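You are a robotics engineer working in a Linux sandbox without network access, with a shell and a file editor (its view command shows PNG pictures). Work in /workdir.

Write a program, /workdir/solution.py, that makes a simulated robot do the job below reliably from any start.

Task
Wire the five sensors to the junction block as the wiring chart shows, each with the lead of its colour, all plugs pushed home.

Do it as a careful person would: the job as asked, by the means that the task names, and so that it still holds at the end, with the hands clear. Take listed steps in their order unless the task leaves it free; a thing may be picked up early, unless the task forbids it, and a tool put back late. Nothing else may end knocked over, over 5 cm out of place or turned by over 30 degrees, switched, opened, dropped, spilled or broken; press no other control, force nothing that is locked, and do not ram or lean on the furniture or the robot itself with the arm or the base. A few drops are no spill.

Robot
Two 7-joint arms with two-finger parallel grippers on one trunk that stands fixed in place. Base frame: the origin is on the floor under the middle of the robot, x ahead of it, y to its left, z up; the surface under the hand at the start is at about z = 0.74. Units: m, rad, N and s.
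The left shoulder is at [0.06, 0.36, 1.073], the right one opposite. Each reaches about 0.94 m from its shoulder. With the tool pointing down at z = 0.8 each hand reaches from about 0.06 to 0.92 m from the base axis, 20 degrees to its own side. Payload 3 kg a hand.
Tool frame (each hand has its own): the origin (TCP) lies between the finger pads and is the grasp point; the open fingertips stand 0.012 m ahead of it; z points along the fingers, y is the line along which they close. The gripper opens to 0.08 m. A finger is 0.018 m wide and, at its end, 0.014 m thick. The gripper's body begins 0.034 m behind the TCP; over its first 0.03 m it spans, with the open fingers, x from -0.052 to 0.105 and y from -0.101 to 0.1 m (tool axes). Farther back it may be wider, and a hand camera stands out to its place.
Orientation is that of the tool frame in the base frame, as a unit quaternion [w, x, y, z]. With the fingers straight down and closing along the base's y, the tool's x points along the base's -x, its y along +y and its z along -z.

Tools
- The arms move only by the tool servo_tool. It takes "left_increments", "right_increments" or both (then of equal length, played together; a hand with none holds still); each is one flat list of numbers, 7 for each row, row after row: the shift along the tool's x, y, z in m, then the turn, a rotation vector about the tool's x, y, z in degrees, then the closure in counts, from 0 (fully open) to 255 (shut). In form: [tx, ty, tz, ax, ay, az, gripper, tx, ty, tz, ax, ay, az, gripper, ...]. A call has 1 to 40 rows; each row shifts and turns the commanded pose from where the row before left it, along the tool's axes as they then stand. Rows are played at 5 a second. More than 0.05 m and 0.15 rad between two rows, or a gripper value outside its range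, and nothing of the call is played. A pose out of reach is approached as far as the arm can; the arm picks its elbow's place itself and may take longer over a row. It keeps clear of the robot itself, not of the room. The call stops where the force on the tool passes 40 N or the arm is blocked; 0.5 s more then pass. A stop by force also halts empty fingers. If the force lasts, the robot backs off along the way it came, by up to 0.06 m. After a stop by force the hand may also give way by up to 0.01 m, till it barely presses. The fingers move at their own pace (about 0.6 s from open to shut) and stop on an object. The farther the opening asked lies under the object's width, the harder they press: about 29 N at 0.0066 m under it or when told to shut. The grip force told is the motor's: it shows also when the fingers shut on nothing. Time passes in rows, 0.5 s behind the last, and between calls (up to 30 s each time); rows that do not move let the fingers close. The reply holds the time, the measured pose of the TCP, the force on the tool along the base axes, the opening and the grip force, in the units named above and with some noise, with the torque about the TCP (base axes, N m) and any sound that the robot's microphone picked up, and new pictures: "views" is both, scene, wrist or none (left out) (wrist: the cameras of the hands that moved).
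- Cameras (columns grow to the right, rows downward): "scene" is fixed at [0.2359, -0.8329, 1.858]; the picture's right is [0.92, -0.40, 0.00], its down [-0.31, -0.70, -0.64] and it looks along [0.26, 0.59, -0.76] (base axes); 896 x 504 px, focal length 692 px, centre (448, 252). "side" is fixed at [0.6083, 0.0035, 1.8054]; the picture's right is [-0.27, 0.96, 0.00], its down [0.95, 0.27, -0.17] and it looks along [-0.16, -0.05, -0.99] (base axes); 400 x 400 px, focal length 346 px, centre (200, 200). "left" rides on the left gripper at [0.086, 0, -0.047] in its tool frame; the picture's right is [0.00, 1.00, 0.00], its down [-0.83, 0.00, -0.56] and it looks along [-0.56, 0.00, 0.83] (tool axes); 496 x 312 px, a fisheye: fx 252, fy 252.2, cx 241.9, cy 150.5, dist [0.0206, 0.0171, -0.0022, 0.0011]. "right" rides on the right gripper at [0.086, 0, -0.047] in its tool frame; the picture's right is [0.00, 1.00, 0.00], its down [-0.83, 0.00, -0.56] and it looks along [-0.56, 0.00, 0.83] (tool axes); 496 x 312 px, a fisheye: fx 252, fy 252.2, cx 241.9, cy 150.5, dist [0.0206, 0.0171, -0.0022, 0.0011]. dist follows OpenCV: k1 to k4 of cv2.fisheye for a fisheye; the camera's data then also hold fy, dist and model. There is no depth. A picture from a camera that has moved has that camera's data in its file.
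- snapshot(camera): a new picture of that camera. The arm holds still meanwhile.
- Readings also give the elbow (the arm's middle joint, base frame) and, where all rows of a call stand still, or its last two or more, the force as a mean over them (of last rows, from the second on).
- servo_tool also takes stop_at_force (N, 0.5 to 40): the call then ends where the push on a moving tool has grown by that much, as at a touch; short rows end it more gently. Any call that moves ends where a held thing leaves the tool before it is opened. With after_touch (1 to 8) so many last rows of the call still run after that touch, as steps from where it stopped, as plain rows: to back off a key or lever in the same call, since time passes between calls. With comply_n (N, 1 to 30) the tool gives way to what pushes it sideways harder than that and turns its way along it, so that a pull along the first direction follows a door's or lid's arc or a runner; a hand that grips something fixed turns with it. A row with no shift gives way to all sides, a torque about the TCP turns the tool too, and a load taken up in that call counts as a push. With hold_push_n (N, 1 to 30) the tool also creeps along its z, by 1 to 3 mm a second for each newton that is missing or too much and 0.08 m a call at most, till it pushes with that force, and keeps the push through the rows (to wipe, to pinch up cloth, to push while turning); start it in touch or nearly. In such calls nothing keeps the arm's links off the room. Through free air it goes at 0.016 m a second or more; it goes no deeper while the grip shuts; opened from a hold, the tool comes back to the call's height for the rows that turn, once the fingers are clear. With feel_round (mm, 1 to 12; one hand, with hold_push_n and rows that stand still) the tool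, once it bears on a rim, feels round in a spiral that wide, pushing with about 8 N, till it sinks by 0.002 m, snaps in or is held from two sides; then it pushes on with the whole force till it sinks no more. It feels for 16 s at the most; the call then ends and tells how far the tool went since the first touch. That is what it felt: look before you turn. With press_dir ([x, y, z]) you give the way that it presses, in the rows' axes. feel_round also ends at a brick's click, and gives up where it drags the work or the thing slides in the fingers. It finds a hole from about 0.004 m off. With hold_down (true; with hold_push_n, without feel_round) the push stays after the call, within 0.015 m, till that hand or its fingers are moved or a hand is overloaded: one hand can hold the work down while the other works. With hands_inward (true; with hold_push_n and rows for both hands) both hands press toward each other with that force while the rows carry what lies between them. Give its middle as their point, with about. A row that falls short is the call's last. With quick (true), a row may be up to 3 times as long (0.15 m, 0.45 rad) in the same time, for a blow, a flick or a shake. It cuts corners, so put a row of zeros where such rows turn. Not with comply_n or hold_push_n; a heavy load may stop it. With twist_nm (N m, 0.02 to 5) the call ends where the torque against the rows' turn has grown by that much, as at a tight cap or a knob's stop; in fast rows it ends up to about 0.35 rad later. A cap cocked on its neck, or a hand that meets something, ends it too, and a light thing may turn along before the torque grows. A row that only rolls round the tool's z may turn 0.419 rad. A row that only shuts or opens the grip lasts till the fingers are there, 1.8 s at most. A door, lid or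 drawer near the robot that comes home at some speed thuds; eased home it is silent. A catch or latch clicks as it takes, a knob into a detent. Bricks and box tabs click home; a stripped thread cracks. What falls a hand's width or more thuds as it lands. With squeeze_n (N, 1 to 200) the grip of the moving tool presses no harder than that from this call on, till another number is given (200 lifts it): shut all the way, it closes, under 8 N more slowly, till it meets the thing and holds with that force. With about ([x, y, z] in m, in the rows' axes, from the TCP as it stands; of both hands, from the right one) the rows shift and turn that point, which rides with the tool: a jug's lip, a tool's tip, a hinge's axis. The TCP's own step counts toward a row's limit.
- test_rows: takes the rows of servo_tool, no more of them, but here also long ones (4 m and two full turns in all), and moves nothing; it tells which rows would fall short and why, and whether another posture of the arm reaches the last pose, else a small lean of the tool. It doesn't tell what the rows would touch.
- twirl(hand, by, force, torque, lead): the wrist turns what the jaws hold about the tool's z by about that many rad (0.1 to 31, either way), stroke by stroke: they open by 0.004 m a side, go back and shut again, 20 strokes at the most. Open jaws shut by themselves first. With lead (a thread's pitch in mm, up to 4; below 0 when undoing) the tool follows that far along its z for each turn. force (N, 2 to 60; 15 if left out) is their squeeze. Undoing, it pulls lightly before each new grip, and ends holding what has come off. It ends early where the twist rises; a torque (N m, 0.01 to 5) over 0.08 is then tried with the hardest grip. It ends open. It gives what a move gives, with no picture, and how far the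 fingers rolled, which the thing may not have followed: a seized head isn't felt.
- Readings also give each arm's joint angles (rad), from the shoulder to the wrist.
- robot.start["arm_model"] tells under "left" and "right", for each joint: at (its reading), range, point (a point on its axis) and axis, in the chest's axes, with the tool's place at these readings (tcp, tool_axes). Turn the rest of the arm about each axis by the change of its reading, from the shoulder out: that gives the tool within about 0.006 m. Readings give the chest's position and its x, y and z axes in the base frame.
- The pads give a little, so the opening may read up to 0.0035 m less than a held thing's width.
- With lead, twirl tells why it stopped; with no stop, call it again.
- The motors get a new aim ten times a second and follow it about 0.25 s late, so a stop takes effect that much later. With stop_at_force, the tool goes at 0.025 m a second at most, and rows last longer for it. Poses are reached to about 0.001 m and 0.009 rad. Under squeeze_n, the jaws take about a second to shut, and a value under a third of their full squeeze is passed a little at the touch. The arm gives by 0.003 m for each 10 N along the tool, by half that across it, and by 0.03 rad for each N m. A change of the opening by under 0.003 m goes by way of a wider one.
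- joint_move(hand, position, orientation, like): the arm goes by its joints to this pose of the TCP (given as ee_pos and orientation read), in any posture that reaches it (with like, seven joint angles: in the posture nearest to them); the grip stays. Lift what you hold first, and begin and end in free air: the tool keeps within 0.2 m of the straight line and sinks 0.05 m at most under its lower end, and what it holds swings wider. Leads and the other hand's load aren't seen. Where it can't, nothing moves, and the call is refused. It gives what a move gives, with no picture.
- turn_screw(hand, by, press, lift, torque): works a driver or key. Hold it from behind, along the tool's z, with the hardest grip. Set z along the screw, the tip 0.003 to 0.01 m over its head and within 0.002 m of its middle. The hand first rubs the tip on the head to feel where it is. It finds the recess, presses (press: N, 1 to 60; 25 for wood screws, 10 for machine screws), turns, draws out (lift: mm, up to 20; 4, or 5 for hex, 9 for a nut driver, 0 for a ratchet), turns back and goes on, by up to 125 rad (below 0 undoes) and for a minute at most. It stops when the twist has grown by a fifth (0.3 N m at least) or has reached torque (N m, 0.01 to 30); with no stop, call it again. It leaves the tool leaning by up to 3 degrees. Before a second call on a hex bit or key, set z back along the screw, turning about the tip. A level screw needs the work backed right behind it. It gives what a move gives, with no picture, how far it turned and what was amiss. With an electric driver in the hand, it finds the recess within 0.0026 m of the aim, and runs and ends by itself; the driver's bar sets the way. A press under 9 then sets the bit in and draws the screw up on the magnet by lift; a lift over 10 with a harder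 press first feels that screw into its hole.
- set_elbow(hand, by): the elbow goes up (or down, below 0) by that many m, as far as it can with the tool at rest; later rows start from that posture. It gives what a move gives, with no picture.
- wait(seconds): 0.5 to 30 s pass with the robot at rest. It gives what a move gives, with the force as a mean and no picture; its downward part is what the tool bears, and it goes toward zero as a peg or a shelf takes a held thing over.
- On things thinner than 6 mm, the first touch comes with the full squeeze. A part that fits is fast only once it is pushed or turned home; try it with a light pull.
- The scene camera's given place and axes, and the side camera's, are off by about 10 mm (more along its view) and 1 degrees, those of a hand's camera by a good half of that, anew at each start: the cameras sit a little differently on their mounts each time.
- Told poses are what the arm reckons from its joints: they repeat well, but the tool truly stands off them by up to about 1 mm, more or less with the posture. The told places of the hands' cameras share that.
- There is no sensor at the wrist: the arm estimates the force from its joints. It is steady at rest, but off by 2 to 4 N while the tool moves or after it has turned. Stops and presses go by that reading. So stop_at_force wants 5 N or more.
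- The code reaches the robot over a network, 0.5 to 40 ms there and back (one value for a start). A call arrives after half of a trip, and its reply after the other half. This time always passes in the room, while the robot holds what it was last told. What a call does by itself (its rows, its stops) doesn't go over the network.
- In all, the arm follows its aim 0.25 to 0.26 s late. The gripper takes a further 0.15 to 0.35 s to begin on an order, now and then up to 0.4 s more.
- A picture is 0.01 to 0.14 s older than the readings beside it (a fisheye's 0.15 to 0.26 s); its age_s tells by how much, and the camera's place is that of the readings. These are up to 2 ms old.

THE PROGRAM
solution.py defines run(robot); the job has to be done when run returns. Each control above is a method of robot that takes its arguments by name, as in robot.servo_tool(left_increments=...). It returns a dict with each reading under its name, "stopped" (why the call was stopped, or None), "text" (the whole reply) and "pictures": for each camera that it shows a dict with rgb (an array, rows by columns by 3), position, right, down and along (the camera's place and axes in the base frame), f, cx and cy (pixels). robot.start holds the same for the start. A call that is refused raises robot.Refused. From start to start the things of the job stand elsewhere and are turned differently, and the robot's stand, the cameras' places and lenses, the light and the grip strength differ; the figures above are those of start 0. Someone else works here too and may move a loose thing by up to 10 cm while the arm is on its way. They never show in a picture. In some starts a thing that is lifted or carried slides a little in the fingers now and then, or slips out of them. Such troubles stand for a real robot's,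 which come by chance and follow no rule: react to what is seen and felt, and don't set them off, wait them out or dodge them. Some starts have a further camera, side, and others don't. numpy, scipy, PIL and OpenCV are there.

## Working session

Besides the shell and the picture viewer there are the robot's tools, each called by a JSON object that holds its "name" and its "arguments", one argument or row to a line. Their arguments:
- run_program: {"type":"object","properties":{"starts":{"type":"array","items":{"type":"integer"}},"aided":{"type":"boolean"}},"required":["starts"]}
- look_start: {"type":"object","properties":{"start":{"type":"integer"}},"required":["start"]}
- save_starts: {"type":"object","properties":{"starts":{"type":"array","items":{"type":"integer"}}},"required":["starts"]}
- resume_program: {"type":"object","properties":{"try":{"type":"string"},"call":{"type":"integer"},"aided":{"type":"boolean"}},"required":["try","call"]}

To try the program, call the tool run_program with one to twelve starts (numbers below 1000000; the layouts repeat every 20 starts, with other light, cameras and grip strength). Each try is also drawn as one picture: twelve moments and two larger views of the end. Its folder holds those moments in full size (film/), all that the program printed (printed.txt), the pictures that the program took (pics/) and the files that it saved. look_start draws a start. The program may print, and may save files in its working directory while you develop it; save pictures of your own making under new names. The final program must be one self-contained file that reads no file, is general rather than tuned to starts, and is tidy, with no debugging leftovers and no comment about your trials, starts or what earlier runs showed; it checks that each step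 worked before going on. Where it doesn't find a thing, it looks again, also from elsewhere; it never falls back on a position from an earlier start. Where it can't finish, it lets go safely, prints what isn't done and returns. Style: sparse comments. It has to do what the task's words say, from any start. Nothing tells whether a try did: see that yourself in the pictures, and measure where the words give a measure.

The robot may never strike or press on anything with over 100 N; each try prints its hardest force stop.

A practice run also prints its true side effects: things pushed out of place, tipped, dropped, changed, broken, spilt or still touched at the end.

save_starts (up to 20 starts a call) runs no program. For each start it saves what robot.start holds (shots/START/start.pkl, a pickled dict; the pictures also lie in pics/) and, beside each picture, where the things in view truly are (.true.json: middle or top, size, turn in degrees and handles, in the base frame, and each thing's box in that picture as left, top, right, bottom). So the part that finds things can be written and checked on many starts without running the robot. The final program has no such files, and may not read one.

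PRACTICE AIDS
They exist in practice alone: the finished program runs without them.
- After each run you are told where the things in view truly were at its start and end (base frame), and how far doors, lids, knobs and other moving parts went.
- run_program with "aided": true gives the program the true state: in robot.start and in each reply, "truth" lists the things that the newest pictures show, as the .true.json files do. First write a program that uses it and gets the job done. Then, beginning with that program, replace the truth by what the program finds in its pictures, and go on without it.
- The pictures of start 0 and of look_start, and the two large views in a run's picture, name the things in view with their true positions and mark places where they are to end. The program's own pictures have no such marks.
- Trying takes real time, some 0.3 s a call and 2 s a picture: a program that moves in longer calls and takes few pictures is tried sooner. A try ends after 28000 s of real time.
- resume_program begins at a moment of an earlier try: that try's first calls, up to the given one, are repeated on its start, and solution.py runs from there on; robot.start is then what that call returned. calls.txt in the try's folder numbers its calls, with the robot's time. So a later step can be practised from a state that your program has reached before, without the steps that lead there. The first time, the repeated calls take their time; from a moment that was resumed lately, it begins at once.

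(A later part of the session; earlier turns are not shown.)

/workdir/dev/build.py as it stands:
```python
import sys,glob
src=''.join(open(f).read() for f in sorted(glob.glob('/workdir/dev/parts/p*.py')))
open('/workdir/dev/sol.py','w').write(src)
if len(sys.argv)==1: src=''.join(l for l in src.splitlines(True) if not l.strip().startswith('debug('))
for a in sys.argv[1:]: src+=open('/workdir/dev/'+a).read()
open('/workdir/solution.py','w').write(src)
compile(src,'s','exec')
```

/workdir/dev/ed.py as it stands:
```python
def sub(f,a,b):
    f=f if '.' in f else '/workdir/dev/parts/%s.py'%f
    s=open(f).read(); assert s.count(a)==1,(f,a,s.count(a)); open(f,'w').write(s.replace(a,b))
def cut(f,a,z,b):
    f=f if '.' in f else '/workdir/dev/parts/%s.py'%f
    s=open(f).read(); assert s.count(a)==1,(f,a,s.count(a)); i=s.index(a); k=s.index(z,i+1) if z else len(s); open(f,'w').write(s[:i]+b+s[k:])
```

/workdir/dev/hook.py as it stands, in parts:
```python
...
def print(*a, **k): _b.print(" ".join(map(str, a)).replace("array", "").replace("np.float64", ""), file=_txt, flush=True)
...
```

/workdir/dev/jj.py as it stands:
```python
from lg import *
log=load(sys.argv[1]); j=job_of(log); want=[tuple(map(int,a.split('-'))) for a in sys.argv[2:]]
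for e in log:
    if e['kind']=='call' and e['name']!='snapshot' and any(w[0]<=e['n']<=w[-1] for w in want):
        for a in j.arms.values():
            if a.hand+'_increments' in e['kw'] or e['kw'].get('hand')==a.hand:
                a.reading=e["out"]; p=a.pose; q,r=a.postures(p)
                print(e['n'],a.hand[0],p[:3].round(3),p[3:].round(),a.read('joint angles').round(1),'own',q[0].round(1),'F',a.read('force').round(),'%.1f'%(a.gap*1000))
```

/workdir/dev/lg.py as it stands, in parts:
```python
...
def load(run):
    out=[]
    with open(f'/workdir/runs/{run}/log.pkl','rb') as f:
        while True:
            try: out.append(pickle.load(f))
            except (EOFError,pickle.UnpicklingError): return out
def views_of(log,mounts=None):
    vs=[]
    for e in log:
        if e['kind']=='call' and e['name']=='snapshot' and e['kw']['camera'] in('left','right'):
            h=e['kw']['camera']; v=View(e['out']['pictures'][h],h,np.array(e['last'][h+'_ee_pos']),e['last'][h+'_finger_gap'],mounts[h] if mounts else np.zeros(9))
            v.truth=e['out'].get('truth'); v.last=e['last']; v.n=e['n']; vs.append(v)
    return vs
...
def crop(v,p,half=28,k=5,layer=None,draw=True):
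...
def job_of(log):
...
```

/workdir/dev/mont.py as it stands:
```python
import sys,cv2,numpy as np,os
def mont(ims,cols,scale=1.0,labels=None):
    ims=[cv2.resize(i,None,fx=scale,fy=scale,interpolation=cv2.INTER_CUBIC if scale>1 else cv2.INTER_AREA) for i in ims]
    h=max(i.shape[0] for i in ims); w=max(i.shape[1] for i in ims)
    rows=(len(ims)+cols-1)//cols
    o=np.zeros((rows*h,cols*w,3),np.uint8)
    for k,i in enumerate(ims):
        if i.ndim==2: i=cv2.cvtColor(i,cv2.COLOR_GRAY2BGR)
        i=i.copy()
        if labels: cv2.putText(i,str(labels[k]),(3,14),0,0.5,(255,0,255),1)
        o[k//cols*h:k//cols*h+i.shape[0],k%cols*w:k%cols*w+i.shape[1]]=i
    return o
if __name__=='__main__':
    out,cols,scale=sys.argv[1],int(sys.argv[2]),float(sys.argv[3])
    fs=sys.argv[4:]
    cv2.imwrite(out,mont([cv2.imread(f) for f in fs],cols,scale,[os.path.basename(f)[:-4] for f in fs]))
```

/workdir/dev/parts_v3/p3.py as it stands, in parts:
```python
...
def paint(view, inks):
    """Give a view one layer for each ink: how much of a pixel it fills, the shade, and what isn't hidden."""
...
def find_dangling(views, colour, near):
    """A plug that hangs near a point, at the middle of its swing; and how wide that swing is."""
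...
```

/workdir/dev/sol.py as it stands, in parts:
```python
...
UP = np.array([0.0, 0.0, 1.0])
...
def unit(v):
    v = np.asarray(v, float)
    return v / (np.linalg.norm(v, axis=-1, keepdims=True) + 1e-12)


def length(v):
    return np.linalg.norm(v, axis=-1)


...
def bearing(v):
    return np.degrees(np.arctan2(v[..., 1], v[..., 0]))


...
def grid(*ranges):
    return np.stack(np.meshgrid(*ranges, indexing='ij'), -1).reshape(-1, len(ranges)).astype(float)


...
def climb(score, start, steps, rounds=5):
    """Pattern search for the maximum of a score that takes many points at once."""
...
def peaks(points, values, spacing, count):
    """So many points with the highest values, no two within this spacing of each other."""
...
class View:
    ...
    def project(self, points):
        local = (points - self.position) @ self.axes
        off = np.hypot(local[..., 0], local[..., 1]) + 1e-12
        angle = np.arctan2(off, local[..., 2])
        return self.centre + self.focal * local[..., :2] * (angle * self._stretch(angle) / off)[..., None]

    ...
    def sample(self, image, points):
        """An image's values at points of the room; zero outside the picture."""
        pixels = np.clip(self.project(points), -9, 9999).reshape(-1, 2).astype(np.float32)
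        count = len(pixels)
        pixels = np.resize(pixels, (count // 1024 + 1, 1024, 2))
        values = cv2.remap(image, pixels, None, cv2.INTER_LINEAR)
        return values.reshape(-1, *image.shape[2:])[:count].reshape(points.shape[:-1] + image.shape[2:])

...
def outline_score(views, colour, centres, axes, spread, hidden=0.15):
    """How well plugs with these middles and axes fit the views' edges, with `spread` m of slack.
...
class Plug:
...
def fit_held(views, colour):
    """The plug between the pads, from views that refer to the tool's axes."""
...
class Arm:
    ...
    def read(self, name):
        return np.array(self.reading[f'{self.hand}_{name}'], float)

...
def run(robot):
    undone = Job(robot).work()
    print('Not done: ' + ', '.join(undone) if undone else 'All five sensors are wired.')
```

View /workdir/v/a.png

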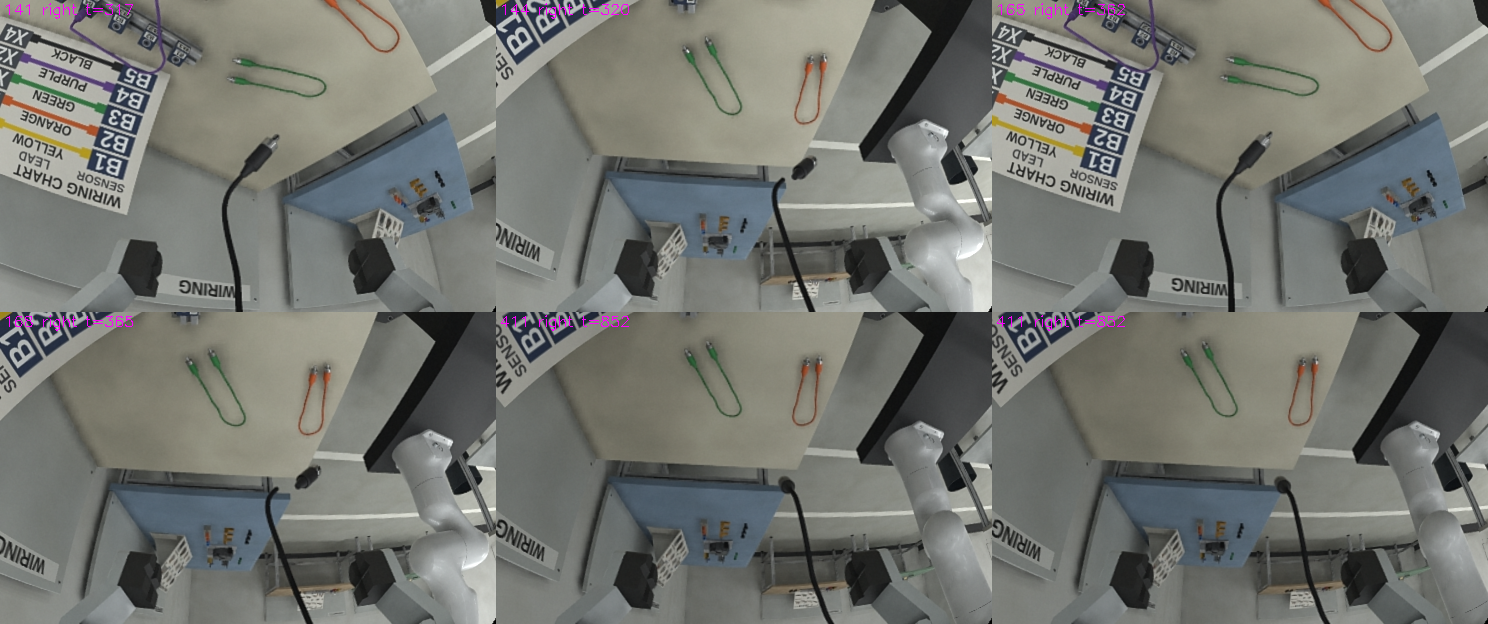

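```bash
cd /workdir/dev && sed -n 1,200p parts/p3.py | awk '/^def find_cable/{exit} {print}' | cut -c1-170; grep -n "def find_dangling" -A48 parts/p3.py | grep -c .
```

```text
# ---------------------------------------------------------------- leads

# A plug along its axis, from its middle: cone, coloured body, metal collar and pin.
TAIL, SHOULDER, COLLAR, SEAT, TIP = -0.025, -0.015, 0.0072, 0.016, 0.025
RADIUS, COLLAR_RADIUS, PIN_RADIUS, CABLE_RADIUS = 0.007, 0.0063, 0.0025, 0.002
CABLE_LENGTH = 0.355


def mirrored(rows):
    rows = np.array(rows, float)
    return np.r_[rows, rows * [1, -1, 1, 1, -1, 1]]


# Outline points: along, aside, toward the camera, the same as seen from the front, and the outward normal.
PAINTED = mirrored([(s, RADIUS, 0, 0, 1, 0) for s in np.linspace(-0.013, 0.005, 7)]
                   + [(s, np.interp(s, (TAIL, SHOULDER), (0.0026, 0.0052)), 0, 0, 1, 0)
                      for s in (-0.024, -0.021, -0.018)]
                   + [(COLLAR, RADIUS * np.sin(a), RADIUS * np.cos(a), 0, 0, 1) for a in (0.15, 0.5, 0.85)]
                   + [(SHOULDER, 0.0062, 0, 0.0032, 0, -1)] * 2)
METAL = mirrored([(s, COLLAR_RADIUS, 0, 0, 1, 0) for s in (0.0105, 0.0125, 0.0145)]
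                 + [(s, PIN_RADIUS, 0, 0, 1, 0) for s in (0.020, 0.022, 0.024)]
                 + [(SEAT, 0.0047, 0, -0.0045, 0, 1), (TIP, 0.001, 0, -0.002, 0, 1)] * 2)
OUTLINE = np.r_[PAINTED, METAL]
# Along the axis: the colour goes on behind the plug, but not before it.
ENDS = np.array([-0.032, -0.027, -0.022, 0.017, 0.023, 0.029])


def chroma(rgb):
    return rgb @ np.float32([[0.707, 0.408], [-0.707, 0.408], [0, -0.816]]) / (rgb.mean(-1, keepdims=True) + 0.03)


def paint(view, inks):
    """Give a view one layer for each ink: how much of a pixel it fills, the shade, and what isn't hidden."""
    bench = grid(np.arange(0.42, 0.8, 0.02), np.arange(-0.56, 0.57, 0.02), [BENCH_Z])
    bench = view.sample(view.rgb, bench)[view.sample(view.clear, bench) > 0.9]
    rgb = view.rgb / np.median(bench if len(bench) > 20 else view.rgb.reshape(-1, 3), 0)
    shade = -np.log(rgb.mean(2) + 0.05)
    tint = chroma(cv2.GaussianBlur(rgb, (0, 0), 0.6))
    view.layers, view.vivid = [], length(chroma(inks)) > 0.25
    for ink, vivid in zip(chroma(inks), view.vivid):
        if not vivid:
            fill = np.clip(shade, 0, 1.2) * np.clip((0.36 - length(tint)) / 0.14, 0, 1)
        else:
            along, across = tint @ ink / (ink @ ink), tint @ [-ink[1], ink[0]] / (ink @ ink)
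            fill = np.clip(along / 0.8, 0, 1) * np.clip((0.3 * along + 0.06 - np.abs(across)) / 0.1, 0, 1)
        view.layers.append(np.dstack([fill, shade]).astype(np.float32))
    return view


def outline_score(views, colour, centres, axes, spread, hidden=0.15):
    """How well plugs with these middles and axes fit the views' edges, with `spread` m of slack.

    The share `hidden` of the outline may be out of sight at no loss.
    """
    total = seen = sense = 0
    for view in views:
        layer, sight = view.layers[colour], centres - view.position
        step = np.maximum(length(sight) * 1.7 / view.focal[0], spread)[:, None, None]
        sight = unit(sight)
        aside = unit(np.cross(axes, sight))
        near = np.cross(axes, aside)
        facing = -np.sign(np.sum(axes * sight, -1, keepdims=True))
        frame = np.stack([axes, aside, near, near * facing], 1)
        rim = centres[:, None] + OUTLINE[:, :4] @ frame
        out = step * (OUTLINE[:, 4:] @ np.stack([aside, np.cross(sight, aside)], 1))
        fill, shade = np.moveaxis(view.sample(layer, rim - out) - view.sample(layer, rim + out), -1, 0)
        edge = np.where(np.arange(len(OUTLINE)) < len(PAINTED), fill, 0.5 * np.tanh(np.abs(shade) / 0.5))
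        clear = view.sample(view.clear, rim + out)
        total, seen = total + (edge * clear).sum(1), seen + clear.sum(1)
        sense = sense - view.sample(layer, centres[:, None] + ENDS[:, None] * axes[:, None])[..., 0] @ np.sign(ENDS)
    return total / np.maximum(seen, (1 - hidden) * len(views) * len(OUTLINE)) + 0.03 * sense / len(views)


def cable_score(view, colour, centres, axes):
    """How well short pieces of cable with these middles and axes fit a view."""
    middle = centres[:, None] + np.linspace(-0.008, 0.008, 5)[:, None] * axes[:, None]
    aside = unit(np.cross(axes, centres - view.position))[:, None]
    fills = [view.sample(view.layers[colour], middle + offset * aside)[..., 0].mean(1)
             for offset in (-0.001, 0.001, -0.004, 0.004)]
    return np.array([0.8, 0.8, -0.4, -0.4]) @ fills


def narrow(view, colour):
    """The parts of a layer that are no wider than two plugs."""
    size = int(0.032 * view.focal[0] / (view.position[2] - BENCH_Z - 0.03)) | 1
    return cv2.morphologyEx(view.layers[colour][..., 0], cv2.MORPH_TOPHAT, np.ones((size, size))) * view.clear


def over_bench(view, pixels, heights):
    """Points on the rays of those pixels that look down at the bench."""
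    rays = view.rays(pixels)
    rays = rays[rays[:, 2] < -0.45]
    return view.position + rays[:, None] * ((heights - view.position[2]) / rays[:, 2:])[..., None]


class Plug:
    def __init__(self, centre, axis, score=1.0):
        self.centre, self.axis, self.score = centre, axis, score

    def at(self, along):
        return self.centre + np.multiply.outer(along, self.axis)


def fit_plug(views, colour, start, floor, spreads=(0.002, 0.0)):
    """Refine [x, y, z, heading, dip] of a loose plug."""
    for spread in spreads:
        def score(x):
            axes = toward(x[:, 3], x[:, 4])
            lowest = x[:, 2] - 0.014 * np.abs(axes[:, 2]) - RADIUS * length(axes[:, :2]) - floor
            unlikely = 40 * np.maximum(-0.0007 - lowest, 0) + 0.1 * np.minimum(np.abs(axes[:, 2]), 0.15) + lowest
            return outline_score(views, colour, x[:, :3], axes, spread) - unlikely
        size = max(spread, 0.0006)
        start, value = climb(score, start, np.array([1, 1, 1, 3000, 3000]) * size, 3)
    return Plug(start[:3], toward(*start[3:]), value)


def find_plugs(views, colour, room):
    """Loose plugs of a colour, the clearest first."""
    spots = []
    for view in views:
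        size = RADIUS * view.focal[0] / (view.position[2] - BENCH_Z)
        blobs = cv2.GaussianBlur(narrow(view, colour), (0, 0), 0.7 * size)
        tops = (blobs >= cv2.dilate(blobs, np.ones((int(2 * size) | 1,) * 2))) & (blobs > 0.25)
        pixels = np.argwhere(tops)[np.argsort(-blobs[tops])[:40], ::-1]
        spots.append((blobs, over_bench(view, pixels, room.floor + np.arange(RADIUS, 0.1, 0.003))))
    points = np.concatenate([s[1] for s in spots])
    fill = np.sort([view.sample(blobs, points) for view, (blobs, _) in zip(views, spots)], 0)
    fill = (fill[-2] + fill.mean(0)) / 2 * room.vacant(points, 0.003) - 0.5 * (points[..., 2] - room.floor)
    points, fill = points[np.arange(len(points)), fill.argmax(1)], fill.max(1, initial=0)
    headings, alongs = np.arange(0, 360, 10), (-0.004, 0, 0.003, 0.006)
    ways = np.r_[grid(headings, (-20, 0, 20, 45), alongs, [0]), grid(headings, [0], alongs, (-RADIUS, RADIUS))]
    axes = toward(ways[:, 0], ways[:, 1])
    offsets = ways[:, 2:3] * axes + ways[:, 3:] * toward(ways[:, 0] + 90)
    plugs, tried = [], []
    for point in points[np.argsort(-fill)[:np.sum(fill > 0.2)]]:
        if len(tried) == 8 or any(length(point - other) < 0.008 for other in tried):
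            continue
        tried.append(point)
        starts = np.c_[point + offsets, ways[:, :2]]
        rough = outline_score(views, colour, starts[:, :3], axes, 0.0025)
        best = np.argmax(rough)
        unlike = (axes @ axes[best] < 0) | (length(offsets - offsets[best]) > 0.012)
        plugs += [fit_plug(views, colour, starts[np.argmax(values)], room.floor)
                  for values in (rough, rough * unlike) if values.max() > 0.2]
    plugs = [plug for plug in plugs if room.vacant(plug.at([SHOULDER, COLLAR]), 0.004).all()]
    plugs.sort(key=lambda plug: -plug.score)
    return [plug for i, plug in enumerate(plugs)
            if all(length(plug.at(-0.003) - other.at(-0.003)) > 0.012 for other in plugs[:i])]


31
```

```bash
cd /workdir/dev && awk '/^def find_dangling/{f=1} f{print}' parts/p3.py | cut -c1-170
```

```text
def find_dangling(views, colour, near):
    """A plug that hangs near a point, at the middle of its swing; and how wide that swing is."""
    eyes = np.array([view.position for view in views])
    fits = []
    for plugs in itertools.product(*(hanging_in(view, colour, near) for view in views)):
        rays, axes = unit([plug.centre for plug in plugs] - eyes), np.array([plug.axis for plug in plugs])
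        across = np.eye(3) - rays[:, :, None] * rays[:, None]
        centre = np.linalg.solve(across.sum(0), np.einsum('nij,nj->i', across, eyes))
        misses = length(np.cross(centre - eyes, rays))
        normals = unit(np.cross(rays, axes))
        axis = unit(np.linalg.solve(normals.T @ normals + 0.05 * np.eye(3), axes.mean(0)))
        value = np.mean([plug.score for plug in plugs] - (misses / 0.06) ** 2) - length((centre - near) / 0.25) ** 4
        fits.append((Plug(centre, axis, value), misses.max()))
    return max(fits, key=lambda fit: fit[0].score)


def fit_held(views, colour):
    """The plug between the pads, from views that refer to the tool's axes."""
    def in_tool(x):
        axis = np.stack([np.cos(np.radians(x[..., 2])), 0 * x[..., 2], np.sin(np.radians(x[..., 2]))], -1)
        return x[..., :1] * axis + x[..., 1:2] * np.cross(axis, [0, 1, 0]), axis

    def score(x, spread=0.0):
        return outline_score(views, colour, *in_tool(x), spread, hidden=0.4)

    starts = grid(np.arange(-0.02, 0.031, 0.0025), np.arange(-0.012, 0.019, 0.002), np.arange(-40, 140, 6))
    starts = peaks(starts, score(starts, 0.002), [0.004, 0.003, 10], 10)
    best, value = max((climb(score, start, (0.001, 0.001, 3), 4) for start in starts), key=lambda fit: fit[1])
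    return Plug(*in_tool(best), value)
```

```bash
cd /workdir/dev && awk '/^def hanging_in/{f=1} /^def find_dangling/{f=0} f{print}' parts/p3.py | cut -c1-170; cat > t3.py <<'E'
from lg import *
import sys
def sights(run):
    log=load(run); j=job_of(log); V=views_of(log,j.mounts)
    for e in log:
        if e['kind']=='dangling': yield j,e,[paint(v,j.inks) for v in [v for v in V if v.n<=e['n']][-4:]]
if __name__=='__main__':
  ims=[]
  for j,e,vs in sights(sys.argv[1]):
    if e['n'] in map(int,sys.argv[2:]):
        p,s=find_dangling(vs,e['colour'],e['near']); print(e['n'],'%.2f'%p.score,s.round(4),np.degrees(np.arccos(-p.axis[2])).round(),bearing(p.axis).round())
        ims+=[crop(v,p,30,4) for v in vs[::2]]+[crop(vs[2],p,30,4,e['colour'],False)]
  cv2.imwrite('../v/a.png',mont(ims,6,1.0))
E
grep dangling ../runs/033_start211/out.txt | cut -d' ' -f1 | tr '\n' ' '; python3 t3.py 033_start211 144 168 292 411 485 559
```

```text
def hanging_in(view, colour, near):
    """What in one view looks most like a plug at the end of a cable that hangs near a point."""
    aside = unit(np.cross(UP, near - view.position))
    frame = np.array([aside, UP, unit(near - view.position)])

    def posed(x):
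        return near + x[..., :3] @ frame, unit(x[..., 3:] @ [aside, np.cross(UP, aside)] - UP)

    def score(x, spread=0.0):
        centres, axes = posed(x)
        beyond = centres[:, None] + grid((0.03, 0.036, 0.042), (-0.003, 0.003)) @ np.stack([axes, 0 * axes + aside], 1)
        return (outline_score([view], colour, centres, axes, spread) - 0.1 * length(x[:, 3:]) ** 2
                - 0.25 * view.sample(view.layers[colour], beyond)[..., 0].mean(1))

    starts = grid(np.arange(-0.1, 0.1, 0.004), np.arange(-0.12, 0.15, 0.004), [0], np.arange(-3, 4) * 0.27, [0])
    starts = peaks(starts, score(starts, 0.0025), [0.015, 0.015, np.inf, np.inf, np.inf], 4)
    fits = [climb(score, start, (0.001, 0.001, 0.008, 0.1, 0.2), 3) for start in starts]
    return [Plug(*posed(best), value) for best, value in fits]


62 74 87 144 156 168 180 192 204 218 230 242 254 266 278 292 305 317 337 349 361 373 385 397 411 423 435 447 459 471 485 497 509 521 533 545 559 571 585 597 612 618 624 630 636 695 707 720 732 788 800 813 825 882 894 144 0.50 0.0211 34.0 115.0
168 0.48 0.018 34.0 109.0
292 0.64 0.0039 41.0 147.0
411 0.48 0.0066 25.0 46.0
485 0.45 0.0088 26.0 41.0
559 0.42 0.0178 33.0 71.0
```

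View /workdir/v/a.png

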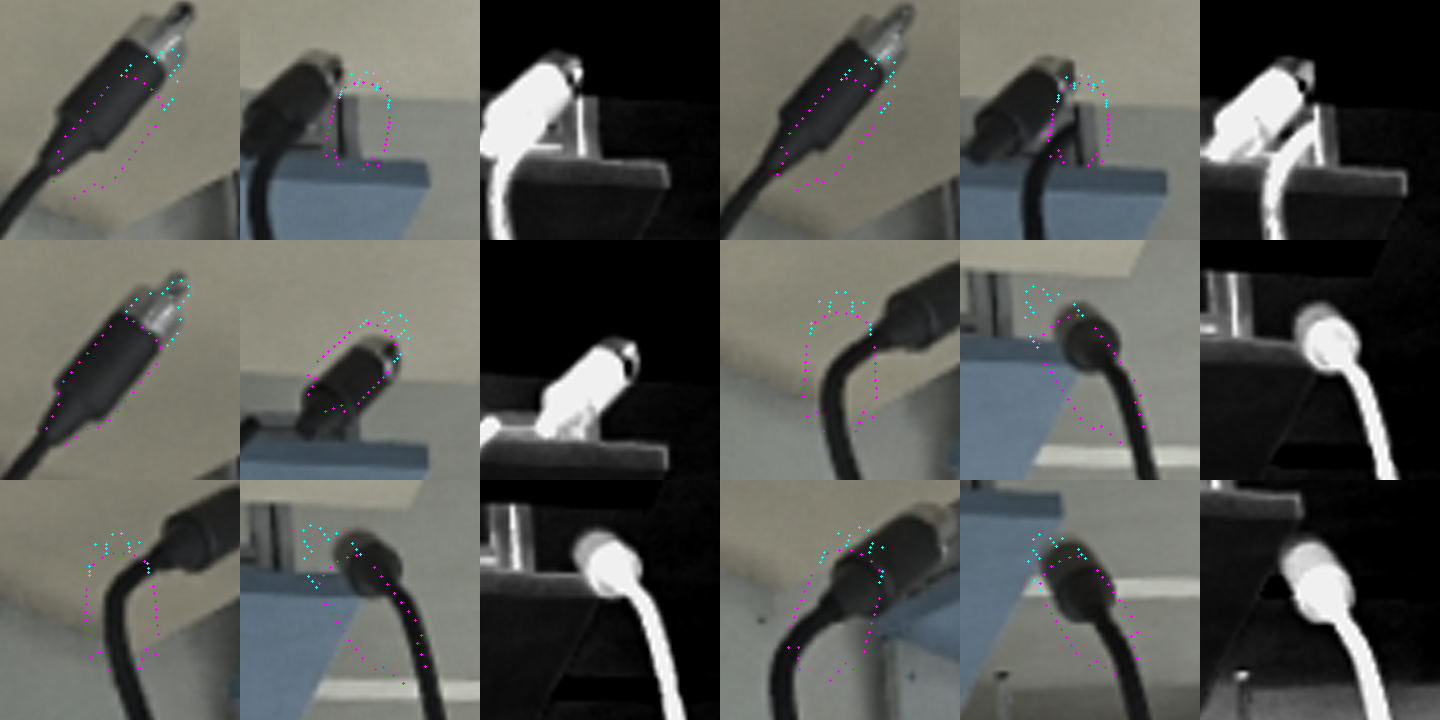

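```bash
cd /workdir/dev && cp sol.py old.py && cat > e.py <<'E'
from ed import *
cut('p3','def hanging_in(','def fit_held(','''def hanging_score(views, colour, centres, axes, spread=0.0):
    """The fit of plugs that hang at the end of a cable, rather straight down than not."""
    value = outline_score(views, colour, centres, axes, spread) - 0.2 * (1 + axes[:, 2])
    for view in views:
        frame = np.stack([axes, unit(np.cross(axes, centres - view.position))], 1)
        beyond = centres[:, None] + grid((0.03, 0.036, 0.042), (-0.003, 0.003)) @ frame
        value -= 0.25 / len(views) * view.sample(view.layers[colour], beyond)[..., 0].mean(1)
    return value


def leaning(lean):
    """Axes that lean away from straight down, in the direction and by the angle (rad) of level vectors."""
    angle = length(lean)[..., None]
    return np.sin(angle) * unit(lean) - np.cos(angle) * UP


def hanging_in(view, colour, near):
    """What in one view looks most like a plug that hangs near a point."""
    aside = unit(np.cross(UP, near - view.position))
    frame = np.array([aside, UP, unit(near - view.position)])

    def posed(x):
        return near + x[..., :3] @ frame, leaning(x[..., 3:] @ [aside, np.cross(aside, UP)])

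    def score(x, spread=0.0):
        return hanging_score([view], colour, *posed(x), spread)

    spots = grid(np.arange(-0.1, 0.1, 0.004), np.arange(-0.12, 0.15, 0.004), [0])
    spots = spots[np.argsort(-view.sample(view.layers[colour], near + spots @ frame)[:, 0])[:1200]]
    leans = np.r_[grid(np.arange(-5, 6) * 0.24, [0]), grid(np.arange(-3, 4) * 0.24, [0.75])]
    starts = np.c_[spots.repeat(len(leans), 0), np.tile(leans, (len(spots), 1))]
    starts = peaks(starts, score(starts, 0.0025), [0.015, 0.015, np.inf, np.inf, 0.7], 5)
    fits = [climb(score, start, (0.001, 0.001, 0.008, 0.1, 0.2), 3) for start in starts]
    return [Plug(*posed(best), value) for best, value in fits]


def find_dangling(views, colour, near):
    """A plug that hangs near a point, at the middle of its swing; and how wide that swing is."""
    def posed(x):
        return x[..., :3], leaning(x[..., 3:] @ np.eye(2, 3))

    def score(x, spread=0.0):
        return hanging_score(views, colour, *posed(x), spread)

    eyes = np.array([view.position for view in views])
    fits = []
    for plugs in itertools.product(*(hanging_in(view, colour, near) for view in views)):
        rays, axes = unit([plug.centre for plug in plugs] - eyes), np.array([plug.axis for plug in plugs])
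        across = np.eye(3) - rays[:, :, None] * rays[:, None]
        centre = np.linalg.solve(across.sum(0), np.einsum('nij,nj->i', across, eyes))
        misses = length(np.cross(centre - eyes, rays))
        normals = unit(np.cross(rays, axes))
        axis = unit(np.linalg.solve(normals.T @ normals + 0.05 * np.eye(3), axes.mean(0)))
        value = np.mean([plug.score for plug in plugs] - (misses / 0.06) ** 2) - length((centre - near) / 0.25) ** 4
        fits.append((Plug(centre, axis, value), misses.max()))
    plug, swing = max(fits, key=lambda fit: fit[0].score)

    # If one place fits all views about as well, the plug hangs still.
    starts = np.r_[plug.centre, plug.axis[:2]] + grid(*[np.arange(-2, 3) * 0.003] * 3, *[(-0.3, 0, 0.3)] * 2)
    best, value = climb(score, starts[np.argmax(score(starts, 0.002))], (0.001, 0.001, 0.001, 0.1, 0.1), 3)
    return (Plug(*posed(best), value), 0.0) if value > 0.8 * plug.score else (plug, swing)


''')
E
python3 e.py && python3 build.py hook.py dbg.py && time python3 t3.py 033_start211 144 168 292 411 485 559 612 618 624 630; cat > t4.py <<'E'
from t3 import *
import old,glob,multiprocessing as mp
def f(run):
    out=[]
    for j,e,vs in sights(run):
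        p,s=find_dangling(vs,e['colour'],e['near']); q,t=old.find_dangling(vs,e['colour'],e['near'])
        out.append((run[-3:],e['n'],p.score,q.score,s*1000,t*1000,length(p.centre-q.centre)*1000,np.degrees(np.arccos(min(1,p.axis@q.axis))),np.degrees(np.arccos(-p.axis[2]))))
    return out
if __name__=='__main__':
    R=sum(mp.Pool(6).map(f,[d.split('/')[-1] for d in sorted(glob.glob('../runs/033_*'))]),[])
    pickle.dump(R,open('/tmp/R.pkl','wb'))
    A=np.array([r[2:] for r in R if r[0]!='211']); st=A[:,3]<4
    print(len(A),'old still',st.sum(),'joint',(A[:,2]==0).sum(),'pos diff',np.percentile(A[st,4],[50,90,100]),'ang',np.percentile(A[st,5],[50,90,100]))
    for r in R:
        if r[0]!='211' and (r[6]>4 or (r[4]<4)!=(r[5]<4) or (r[7]>8 and r[5]<4)): print(r[:2],np.round(r[2:],2))
    print([('%.2f'%r[2],round(r[4]),round(r[8])) for r in R if r[0]=='211'][3:45])
E
nproc; time python3 t4.py
```

```text
144 0.57 0.0246 47.0 155.0
168 0.56 0.0272 44.0 148.0
2
Still running in the background as job /tmp/bash_jobs.1000/0e2b90848565 (pid 7471).Traceback (most recent call last):
  File "/workdir/dev/t3.py", line 11, in <module>
    p,s=find_dangling(vs,e['colour'],e['near']); print(e['n'],'%.2f'%p.score,s.round(4),np.degrees(np.arccos(-p.axis[2])).round(),bearing(p.axis).round())
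                                                                             ^^^^^^^
AttributeError: 'float' object has no attribute 'round'

real	0m13.993s
user	0m11.122s
sys	0m3.288s
```

View /workdir/v/a.png

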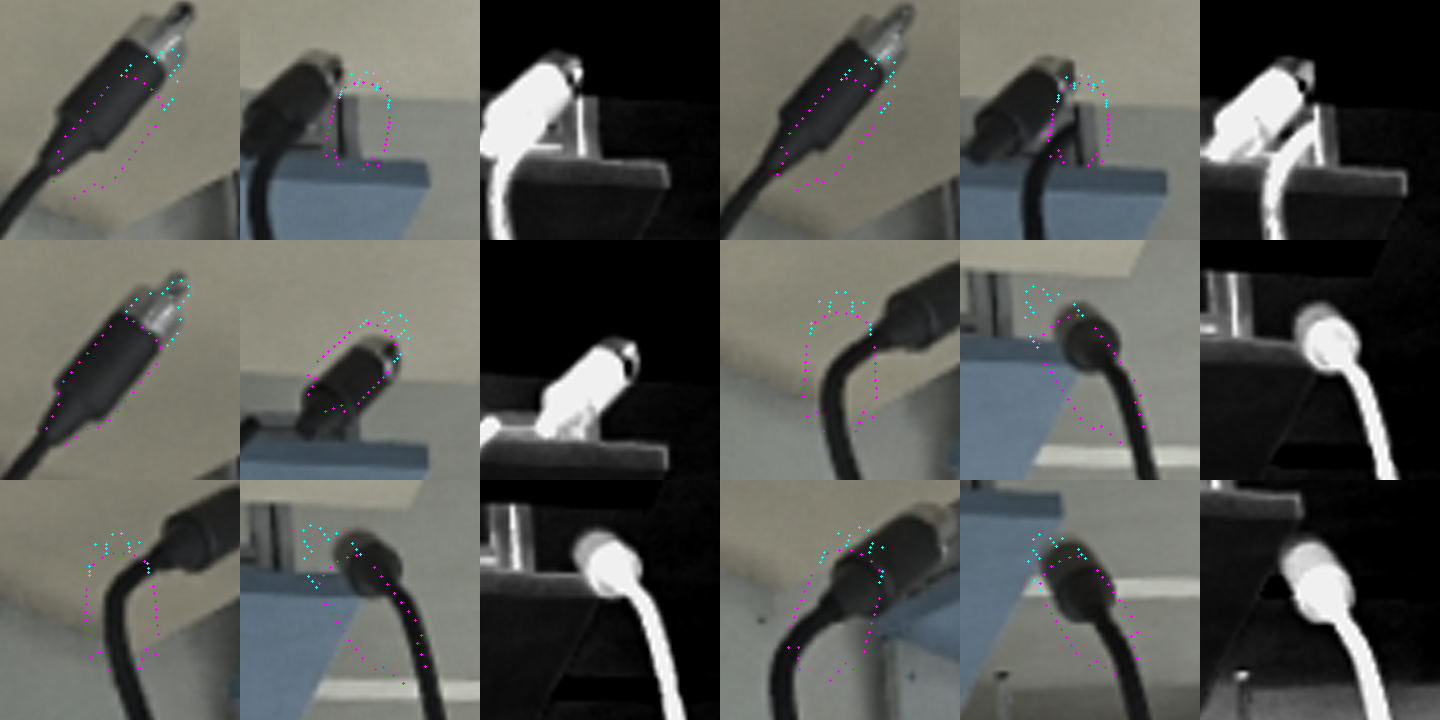

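```bash
kill -- -$(cat /tmp/bash_jobs.1000/0e2b90848565/pid); cd /workdir/dev && cat > e.py <<'E'
from ed import *
cut('p3','def find_dangling(','def fit_held(','''def hanging_still(views, colour, sightings):
    """The one plug that fits all views best, somewhere on the ray of a sighting."""
    def posed(x):
        return x[..., :3], leaning(x[..., 3:] @ np.eye(2, 3))

    def score(x, spread=0.0):
        return hanging_score(views, colour, *posed(x), spread)

    depth, lean = grid(np.arange(-0.11, 0.11, 0.003), np.arange(-2, 3) * 0.35).T[..., None]
    starts = []
    for view, plugs in zip(views[::2], sightings[::2]):
        for plug in plugs:
            ray = unit(plug.centre - view.position)
            axes = unit(plug.axis + lean * ray)
            starts.append(np.c_[plug.centre + depth * ray, np.arccos(-axes[:, 2:]) * unit(axes[:, :2])])
    starts = np.concatenate(starts)
    starts = peaks(starts, score(starts, 0.002), [0.01, 0.01, 0.01, 0.5, 0.5], 3)
    best, value = max((climb(score, start, (0.001, 0.001, 0.001, 0.1, 0.1), 3) for start in starts),
                      key=lambda fit: fit[1])
    return Plug(*posed(best), value)


def find_dangling(views, colour, near):
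    """A plug that hangs near a point, at the middle of its swing; and how wide that swing is."""
    eyes = np.array([view.position for view in views])
    sightings = [hanging_in(view, colour, near) for view in views]
    fits = [(hanging_still(views, colour, sightings), 0)]
    for plugs in itertools.product(*sightings):
        rays, axes = unit([plug.centre for plug in plugs] - eyes), np.array([plug.axis for plug in plugs])
        across = np.eye(3) - rays[:, :, None] * rays[:, None]
        centre = np.linalg.solve(across.sum(0), np.einsum('nij,nj->i', across, eyes))
        misses = length(np.cross(centre - eyes, rays))
        normals = unit(np.cross(rays, axes))
        axis = unit(np.linalg.solve(normals.T @ normals + 0.05 * np.eye(3), axes.mean(0)))
        fits.append((Plug(centre, axis, np.mean([plug.score for plug in plugs] - (misses / 0.06) ** 2)), misses.max()))
    return max(fits, key=lambda fit: fit[0].score - 0.06 * (fit[1] > 0) - length((fit[0].centre - near) / 0.25) ** 4)


''')
sub('p3','np.inf, np.inf, 0.7], 5)','np.inf, np.inf, np.inf], 4)')
E
python3 e.py && python3 build.py hook.py dbg.py && sed -i 's/s.round(4)/round(s,4)/' t3.py && time python3 t3.py 033_start211 144 168 292 411 485 559 618 630
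```

```text
144 0.54 0.0209 39.0 120.0
168 0.56 0.0272 44.0 148.0
292 0.68 0.0031 43.0 150.0
411 0.59 0 44.0 94.0
485 0.65 0.0004 47.0 95.0
559 0.52 0 47.0 91.0
618 0.46 0 48.0 89.0
630 0.60 0 46.0 88.0
real	0m30.903s
user	0m25.384s
sys	0m5.610s
```

View /workdir/v/a.png

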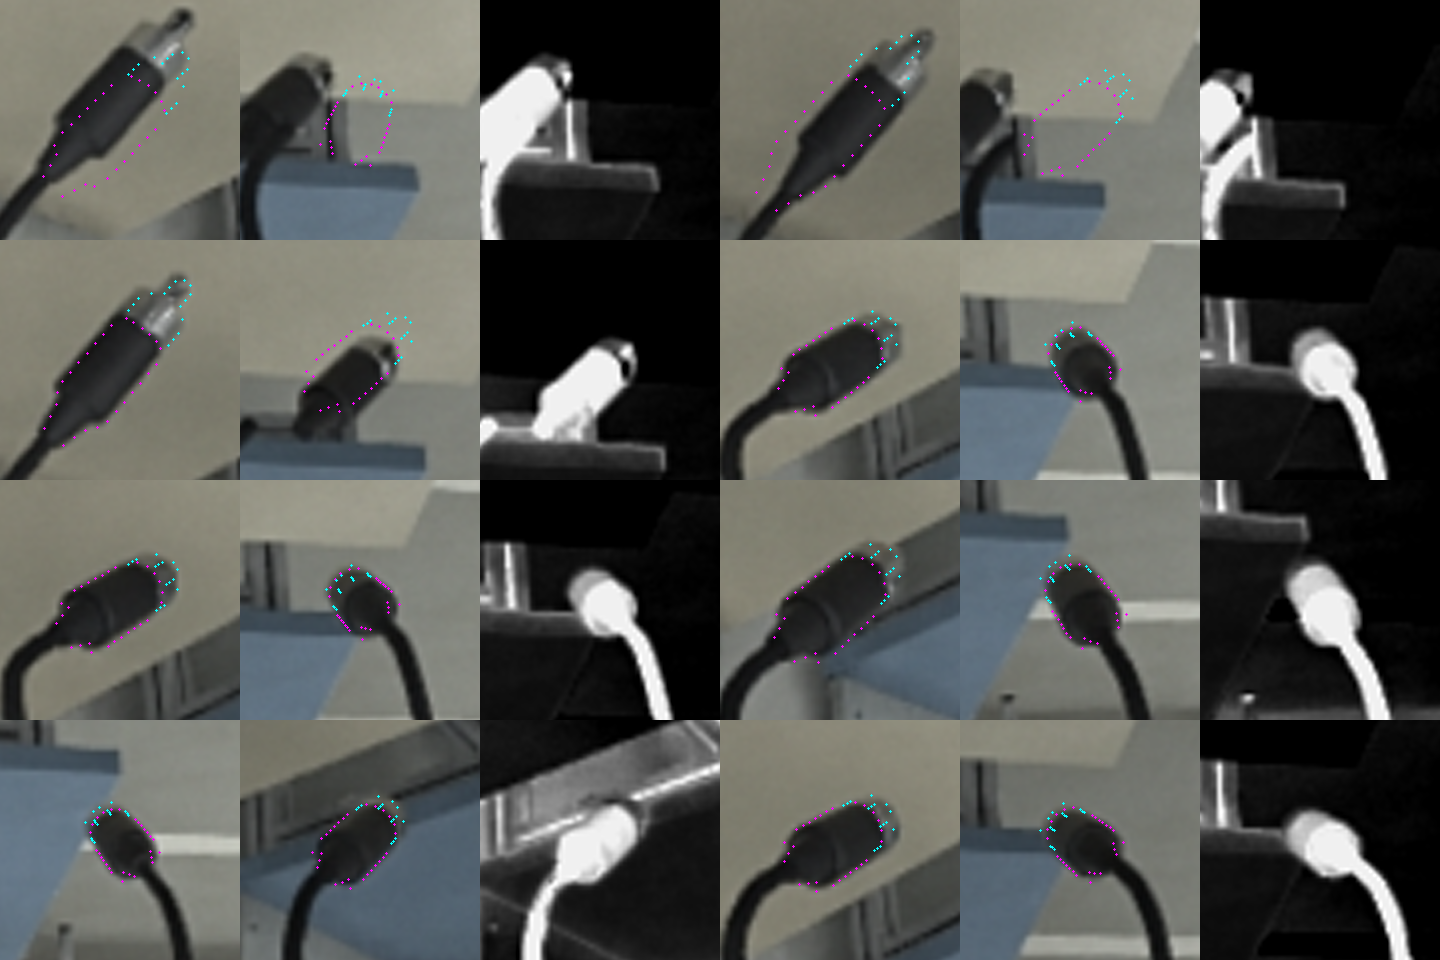

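```bash
cd /workdir/dev && cat > t5.py <<'E'
from t3 import *
ims=[]
for j,e,vs in sights('033_start211'):
    if e['n'] in (144,168,192,242):
        S=[hanging_in(v,4,e['near']) for v in vs]; p=hanging_still(vs,4,S)
        print(e['n'],'joint %.2f'%p.score,(p.centre-e['near']).round(3),np.degrees(np.arccos(-p.axis[2])).round(),bearing(p.axis).round(),[['%.2f@%.0f'%(q.score,length(v.project(q.centre)-v.project(p.centre))) for q in s[:3]] for s,v in zip(S,vs)],[hanging_score([v],4,p.centre[None],p.axis[None]).round(2) for v in vs])
        if e['n'] in(144,192): ims+=[crop(v,p,45,3) for v in vs]
    if e['n']>242: break
cv2.imwrite('../v/a.png',mont(ims,4,1.0))
E
python3 t5.py
```

```text
144 joint 0.41 [-0.028 -0.01   0.045] 40.0 142.0 [['0.74@0', '0.36@120', '0.38@36'], ['0.73@0', '0.36@120', '0.38@30'], ['0.49@18', '0.33@79', '0.48@29'], ['0.50@33', '0.42@27', '0.35@89']] [array([0.74]), array([0.73]), array([0.07]), array([0.09])]
168 joint 0.40 [-0.029 -0.01   0.045] 43.0 147.0 [['0.73@0', '0.38@96', '0.33@75'], ['0.57@4', '0.39@61', '0.40@93'], ['0.65@24', '0.33@84', '0.32@103'], ['0.67@30', '0.39@23', '0.34@88']] [array([0.73]), array([0.73]), array([0.09]), array([0.05])]
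192 joint 0.38 [-0.028 -0.009  0.042] 40.0 147.0 [['0.72@0', '0.37@124', '0.37@40'], ['0.72@0', '0.37@93', '0.37@39'], ['0.46@23', '0.37@73', '0.32@109'], ['0.67@32', '0.37@68', '0.40@30']] [array([0.72]), array([0.7]), array([0.05]), array([0.05])]
242 joint 0.38 [-0.021 -0.003  0.034] 40.0 149.0 [['0.74@0', '0.40@90', '0.37@39'], ['0.72@0', '0.39@91', '0.36@40'], ['0.61@14', '0.37@79', '0.31@75'], ['0.70@37', '0.40@31', '0.29@107']] [array([0.7]), array([0.69]), array([0.14]), array([0.])]
```

View /workdir/v/a.png

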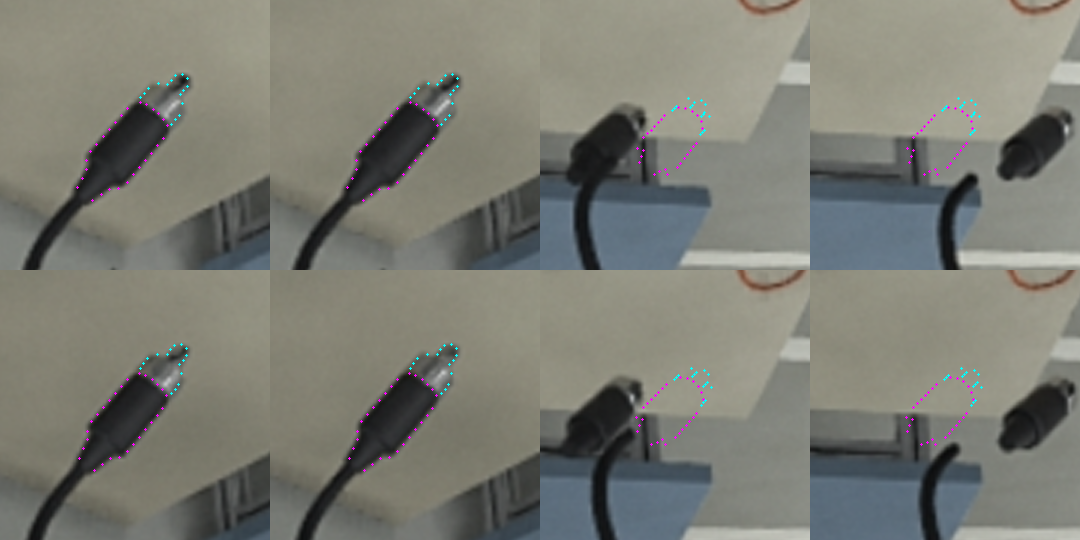

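```bash
cd /workdir/dev && cat > t5.py <<'E'
from lg import *
log=load('033_start211'); j=job_of(log)
for e in log:
    if e['kind']=='call' and e['name']!='snapshot' and (135<=e['n']<=154 or 286<=e['n']<=290):
        s=str(e['n'])+' t%.1f '%e['last']['time']+str({k[0]:v for k,v in e['kw'].items() if 'incr' in k})
        for a in j.arms.values():
            a.reading=e['out']; p=a.pose; s+=' | %s %s F%s'%(p[:3].round(3),p[3:].round(),a.read('force').round())
        print(s,a.read('joint angles').round(2))
E
python3 t5.py | sed 's/  */ /g'; python3 jj.py 033_start216 121-125;  grep -n REFUSED ../runs/033_start216/out.txt
```

```text
135 t297.2 {'l': 3} | [ 0.55 -0.68 1.05] [180. -0. -0.] F[ 1. -0. 1.] | [0.475 0.076 0.754] [-63. 0. -0.] F[1. 1. 0.] [-0.17 0.69 0.65 2.26 -0.95 0.49 -2.98]
136 t298.7 {'l': 5} | [ 0.55 -0.68 1.05] [180. -0. -0.] F[2. 0. 1.] | [0.474 0.076 0.793] [-63. -0. 0.] F[ 0. 1. -0.] [-0.24 0.59 0.76 2.31 -0.85 0.55 -3.04]
137 t307.8 {'l': 40} | [ 0.55 -0.68 1.05] [180. -0. -0.] F[ 2. -0. 1.] | [0.565 0.146 1.306] [18. 2. -6.] F[ 1. 0. -1.] [-1.33 0.24 1.89 1.55 -0.19 1.57 -2.27]
138 t311.8 {'l': 17} | [ 0.55 -0.68 1.05] [180. -0. -0.] F[3. 0. 1.] | [0.576 0.15 1.339] [125. -15. 0.] F[ 0. 0. -1.] [-1.64 0.19 2.11 1.55 -0.04 1.46 -0.49]
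139 t316.7 {'r': 21} | [0.522 0.023 1.16 ] [220. -20. 0.] F[-0. -1. 1.] | [0.576 0.15 1.339] [125. -15. 0.] F[ 2. 0. -1.] [-1.64 0.19 2.11 1.55 -0.04 1.46 -0.49]
142 t319.8 {'r': 10} | [ 0.621 -0.02 1.163] [275. -20. 0.] F[-1. -0. 0.] | [0.576 0.15 1.339] [125. -15. 0.] F[ 0. 1. -0.] [-1.64 0.19 2.11 1.55 -0.04 1.46 -0.49]
145 t325.2 {'r': 9} | [0.584 0.036 1.087] [250. -48. -0.] F[-2. -1. -2.] | [0.576 0.15 1.339] [125. -15. 0.] F[ 1. 1. -0.] [-1.64 0.19 2.11 1.55 -0.04 1.46 -0.49]
146 t328.6 {'r': 14} | [0.594 0.063 1.088] [250. -48. -0.] F[-1. -0. -0.] | [0.576 0.15 1.339] [125. -15. 0.] F[1. 0. 0.] [-1.64 0.19 2.11 1.55 -0.04 1.46 -0.49]
147 t330.7 {'r': 4} | [0.594 0.063 1.088] [250. -48. -0.] F[-1. 0. -0.] | [0.576 0.15 1.339] [125. -15. 0.] F[1. 1. 0.] [-1.64 0.19 2.11 1.55 -0.04 1.46 -0.49]
148 t332.9 {'r': 6} | [0.594 0.063 1.088] [250. -48. 0.] F[-1. -0. 1.] | [0.576 0.15 1.339] [125. -15. 0.] F[ 1. 1. -0.] [-1.64 0.19 2.11 1.55 -0.04 1.46 -0.49]
149 t334.4 {'r': 1} | [0.594 0.063 1.088] [250. -48. 0.] F[-1. -0. 0.] | [0.576 0.15 1.339] [125. -15. 0.] F[ 1. 1. -0.] [-1.64 0.19 2.11 1.55 -0.04 1.46 -0.49]
150 t337.1 {'r': 11} | [ 0.571 -0.003 1.087] [250. -48. -0.] F[-0. -0. -1.] | [0.576 0.15 1.339] [125. -15. 0.] F[ 1. 1. -0.] [-1.64 0.19 2.11 1.55 -0.04 1.46 -0.49]
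151 t339.5 {'r': 9} | [0.521 0.022 1.163] [220. -20. -0.] F[-0. 0. -1.] | [0.576 0.15 1.339] [125. -15. 0.] F[1. 1. 0.] [-1.64 0.19 2.11 1.55 -0.04 1.46 -0.49]
154 t342.6 {'r': 10} | [ 0.622 -0.019 1.162] [275. -20. -0.] F[-1. -0. -1.] | [0.576 0.15 1.339] [125. -15. 0.] F[ 3. 1. -1.] [-1.64 0.19 2.11 1.55 -0.04 1.46 -0.49]
286 t604.3 {} | [ 0.553 -0.68 1.049] [180. 0. -0.] F[ 1. -0. 2.] | [0.576 0.149 1.34 ] [125. -15. 0.] F[ 2. 0. -0.] [-1.66 0.19 2.13 1.55 -0.03 1.46 -0.49]
287 t609.1 {'r': 21} | [0.52 0.023 1.161] [220. -20. 0.] F[ 1. -2. 0.] | [0.576 0.15 1.34 ] [125. -15. 0.] F[ 2. -1. -0.] [-1.66 0.19 2.13 1.55 -0.03 1.46 -0.49]
290 t612.2 {'r': 10} | [ 0.622 -0.02 1.162] [275. -20. -0.] F[-1. 0. 0.] | [0.576 0.15 1.34 ] [125. -15. 0.] F[0. 1. 0.] [-1.66 0.19 2.12 1.55 -0.03 1.46 -0.49]
121 l [0.434 0.286 0.771] [-54.   0.   0.] [-0.3  0.3  0.3  2.7 -0.7  0.2 -3.4] own [-0.4  0.3  0.4  2.7 -0.8  0.2 -3.3] F [3. 2. 3.] 18.2
122 l [0.432 0.285 0.752] [-54.  -0.   0.] [-0.2  0.4  0.2  2.7 -0.8  0.1 -3.3] own [-0.2  0.4  0.2  2.7 -0.8  0.1 -3.3] F [1. 1. 1.] 18.2
123 l [0.432 0.285 0.752] [-54.   0.  -0.] [-0.2  0.4  0.2  2.7 -0.8  0.1 -3.3] own [-0.3  0.4  0.3  2.7 -0.8  0.1 -3.3] F [1. 1. 0.] 3.0
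124 l [0.433 0.285 0.792] [-54.  -0.   0.] [-0.4  0.3  0.4  2.7 -0.6  0.2 -3.5] own [-0.6  0.3  0.6  2.7 -0.8  0.3 -3.3] F [ 2. -1.  1.] 3.0
125 l [0.5   0.228 1.312] [42. -1. -8.] [-2.   0.5  2.5  1.8 -0.2  1.6 -1.9] own [ 0.2 -0.3  0.   1.8  0.1  1.5 -2.2] F [-1.  1.  2.] 3.0
27:REFUSED joint_move it found no way there; nothing moved
```

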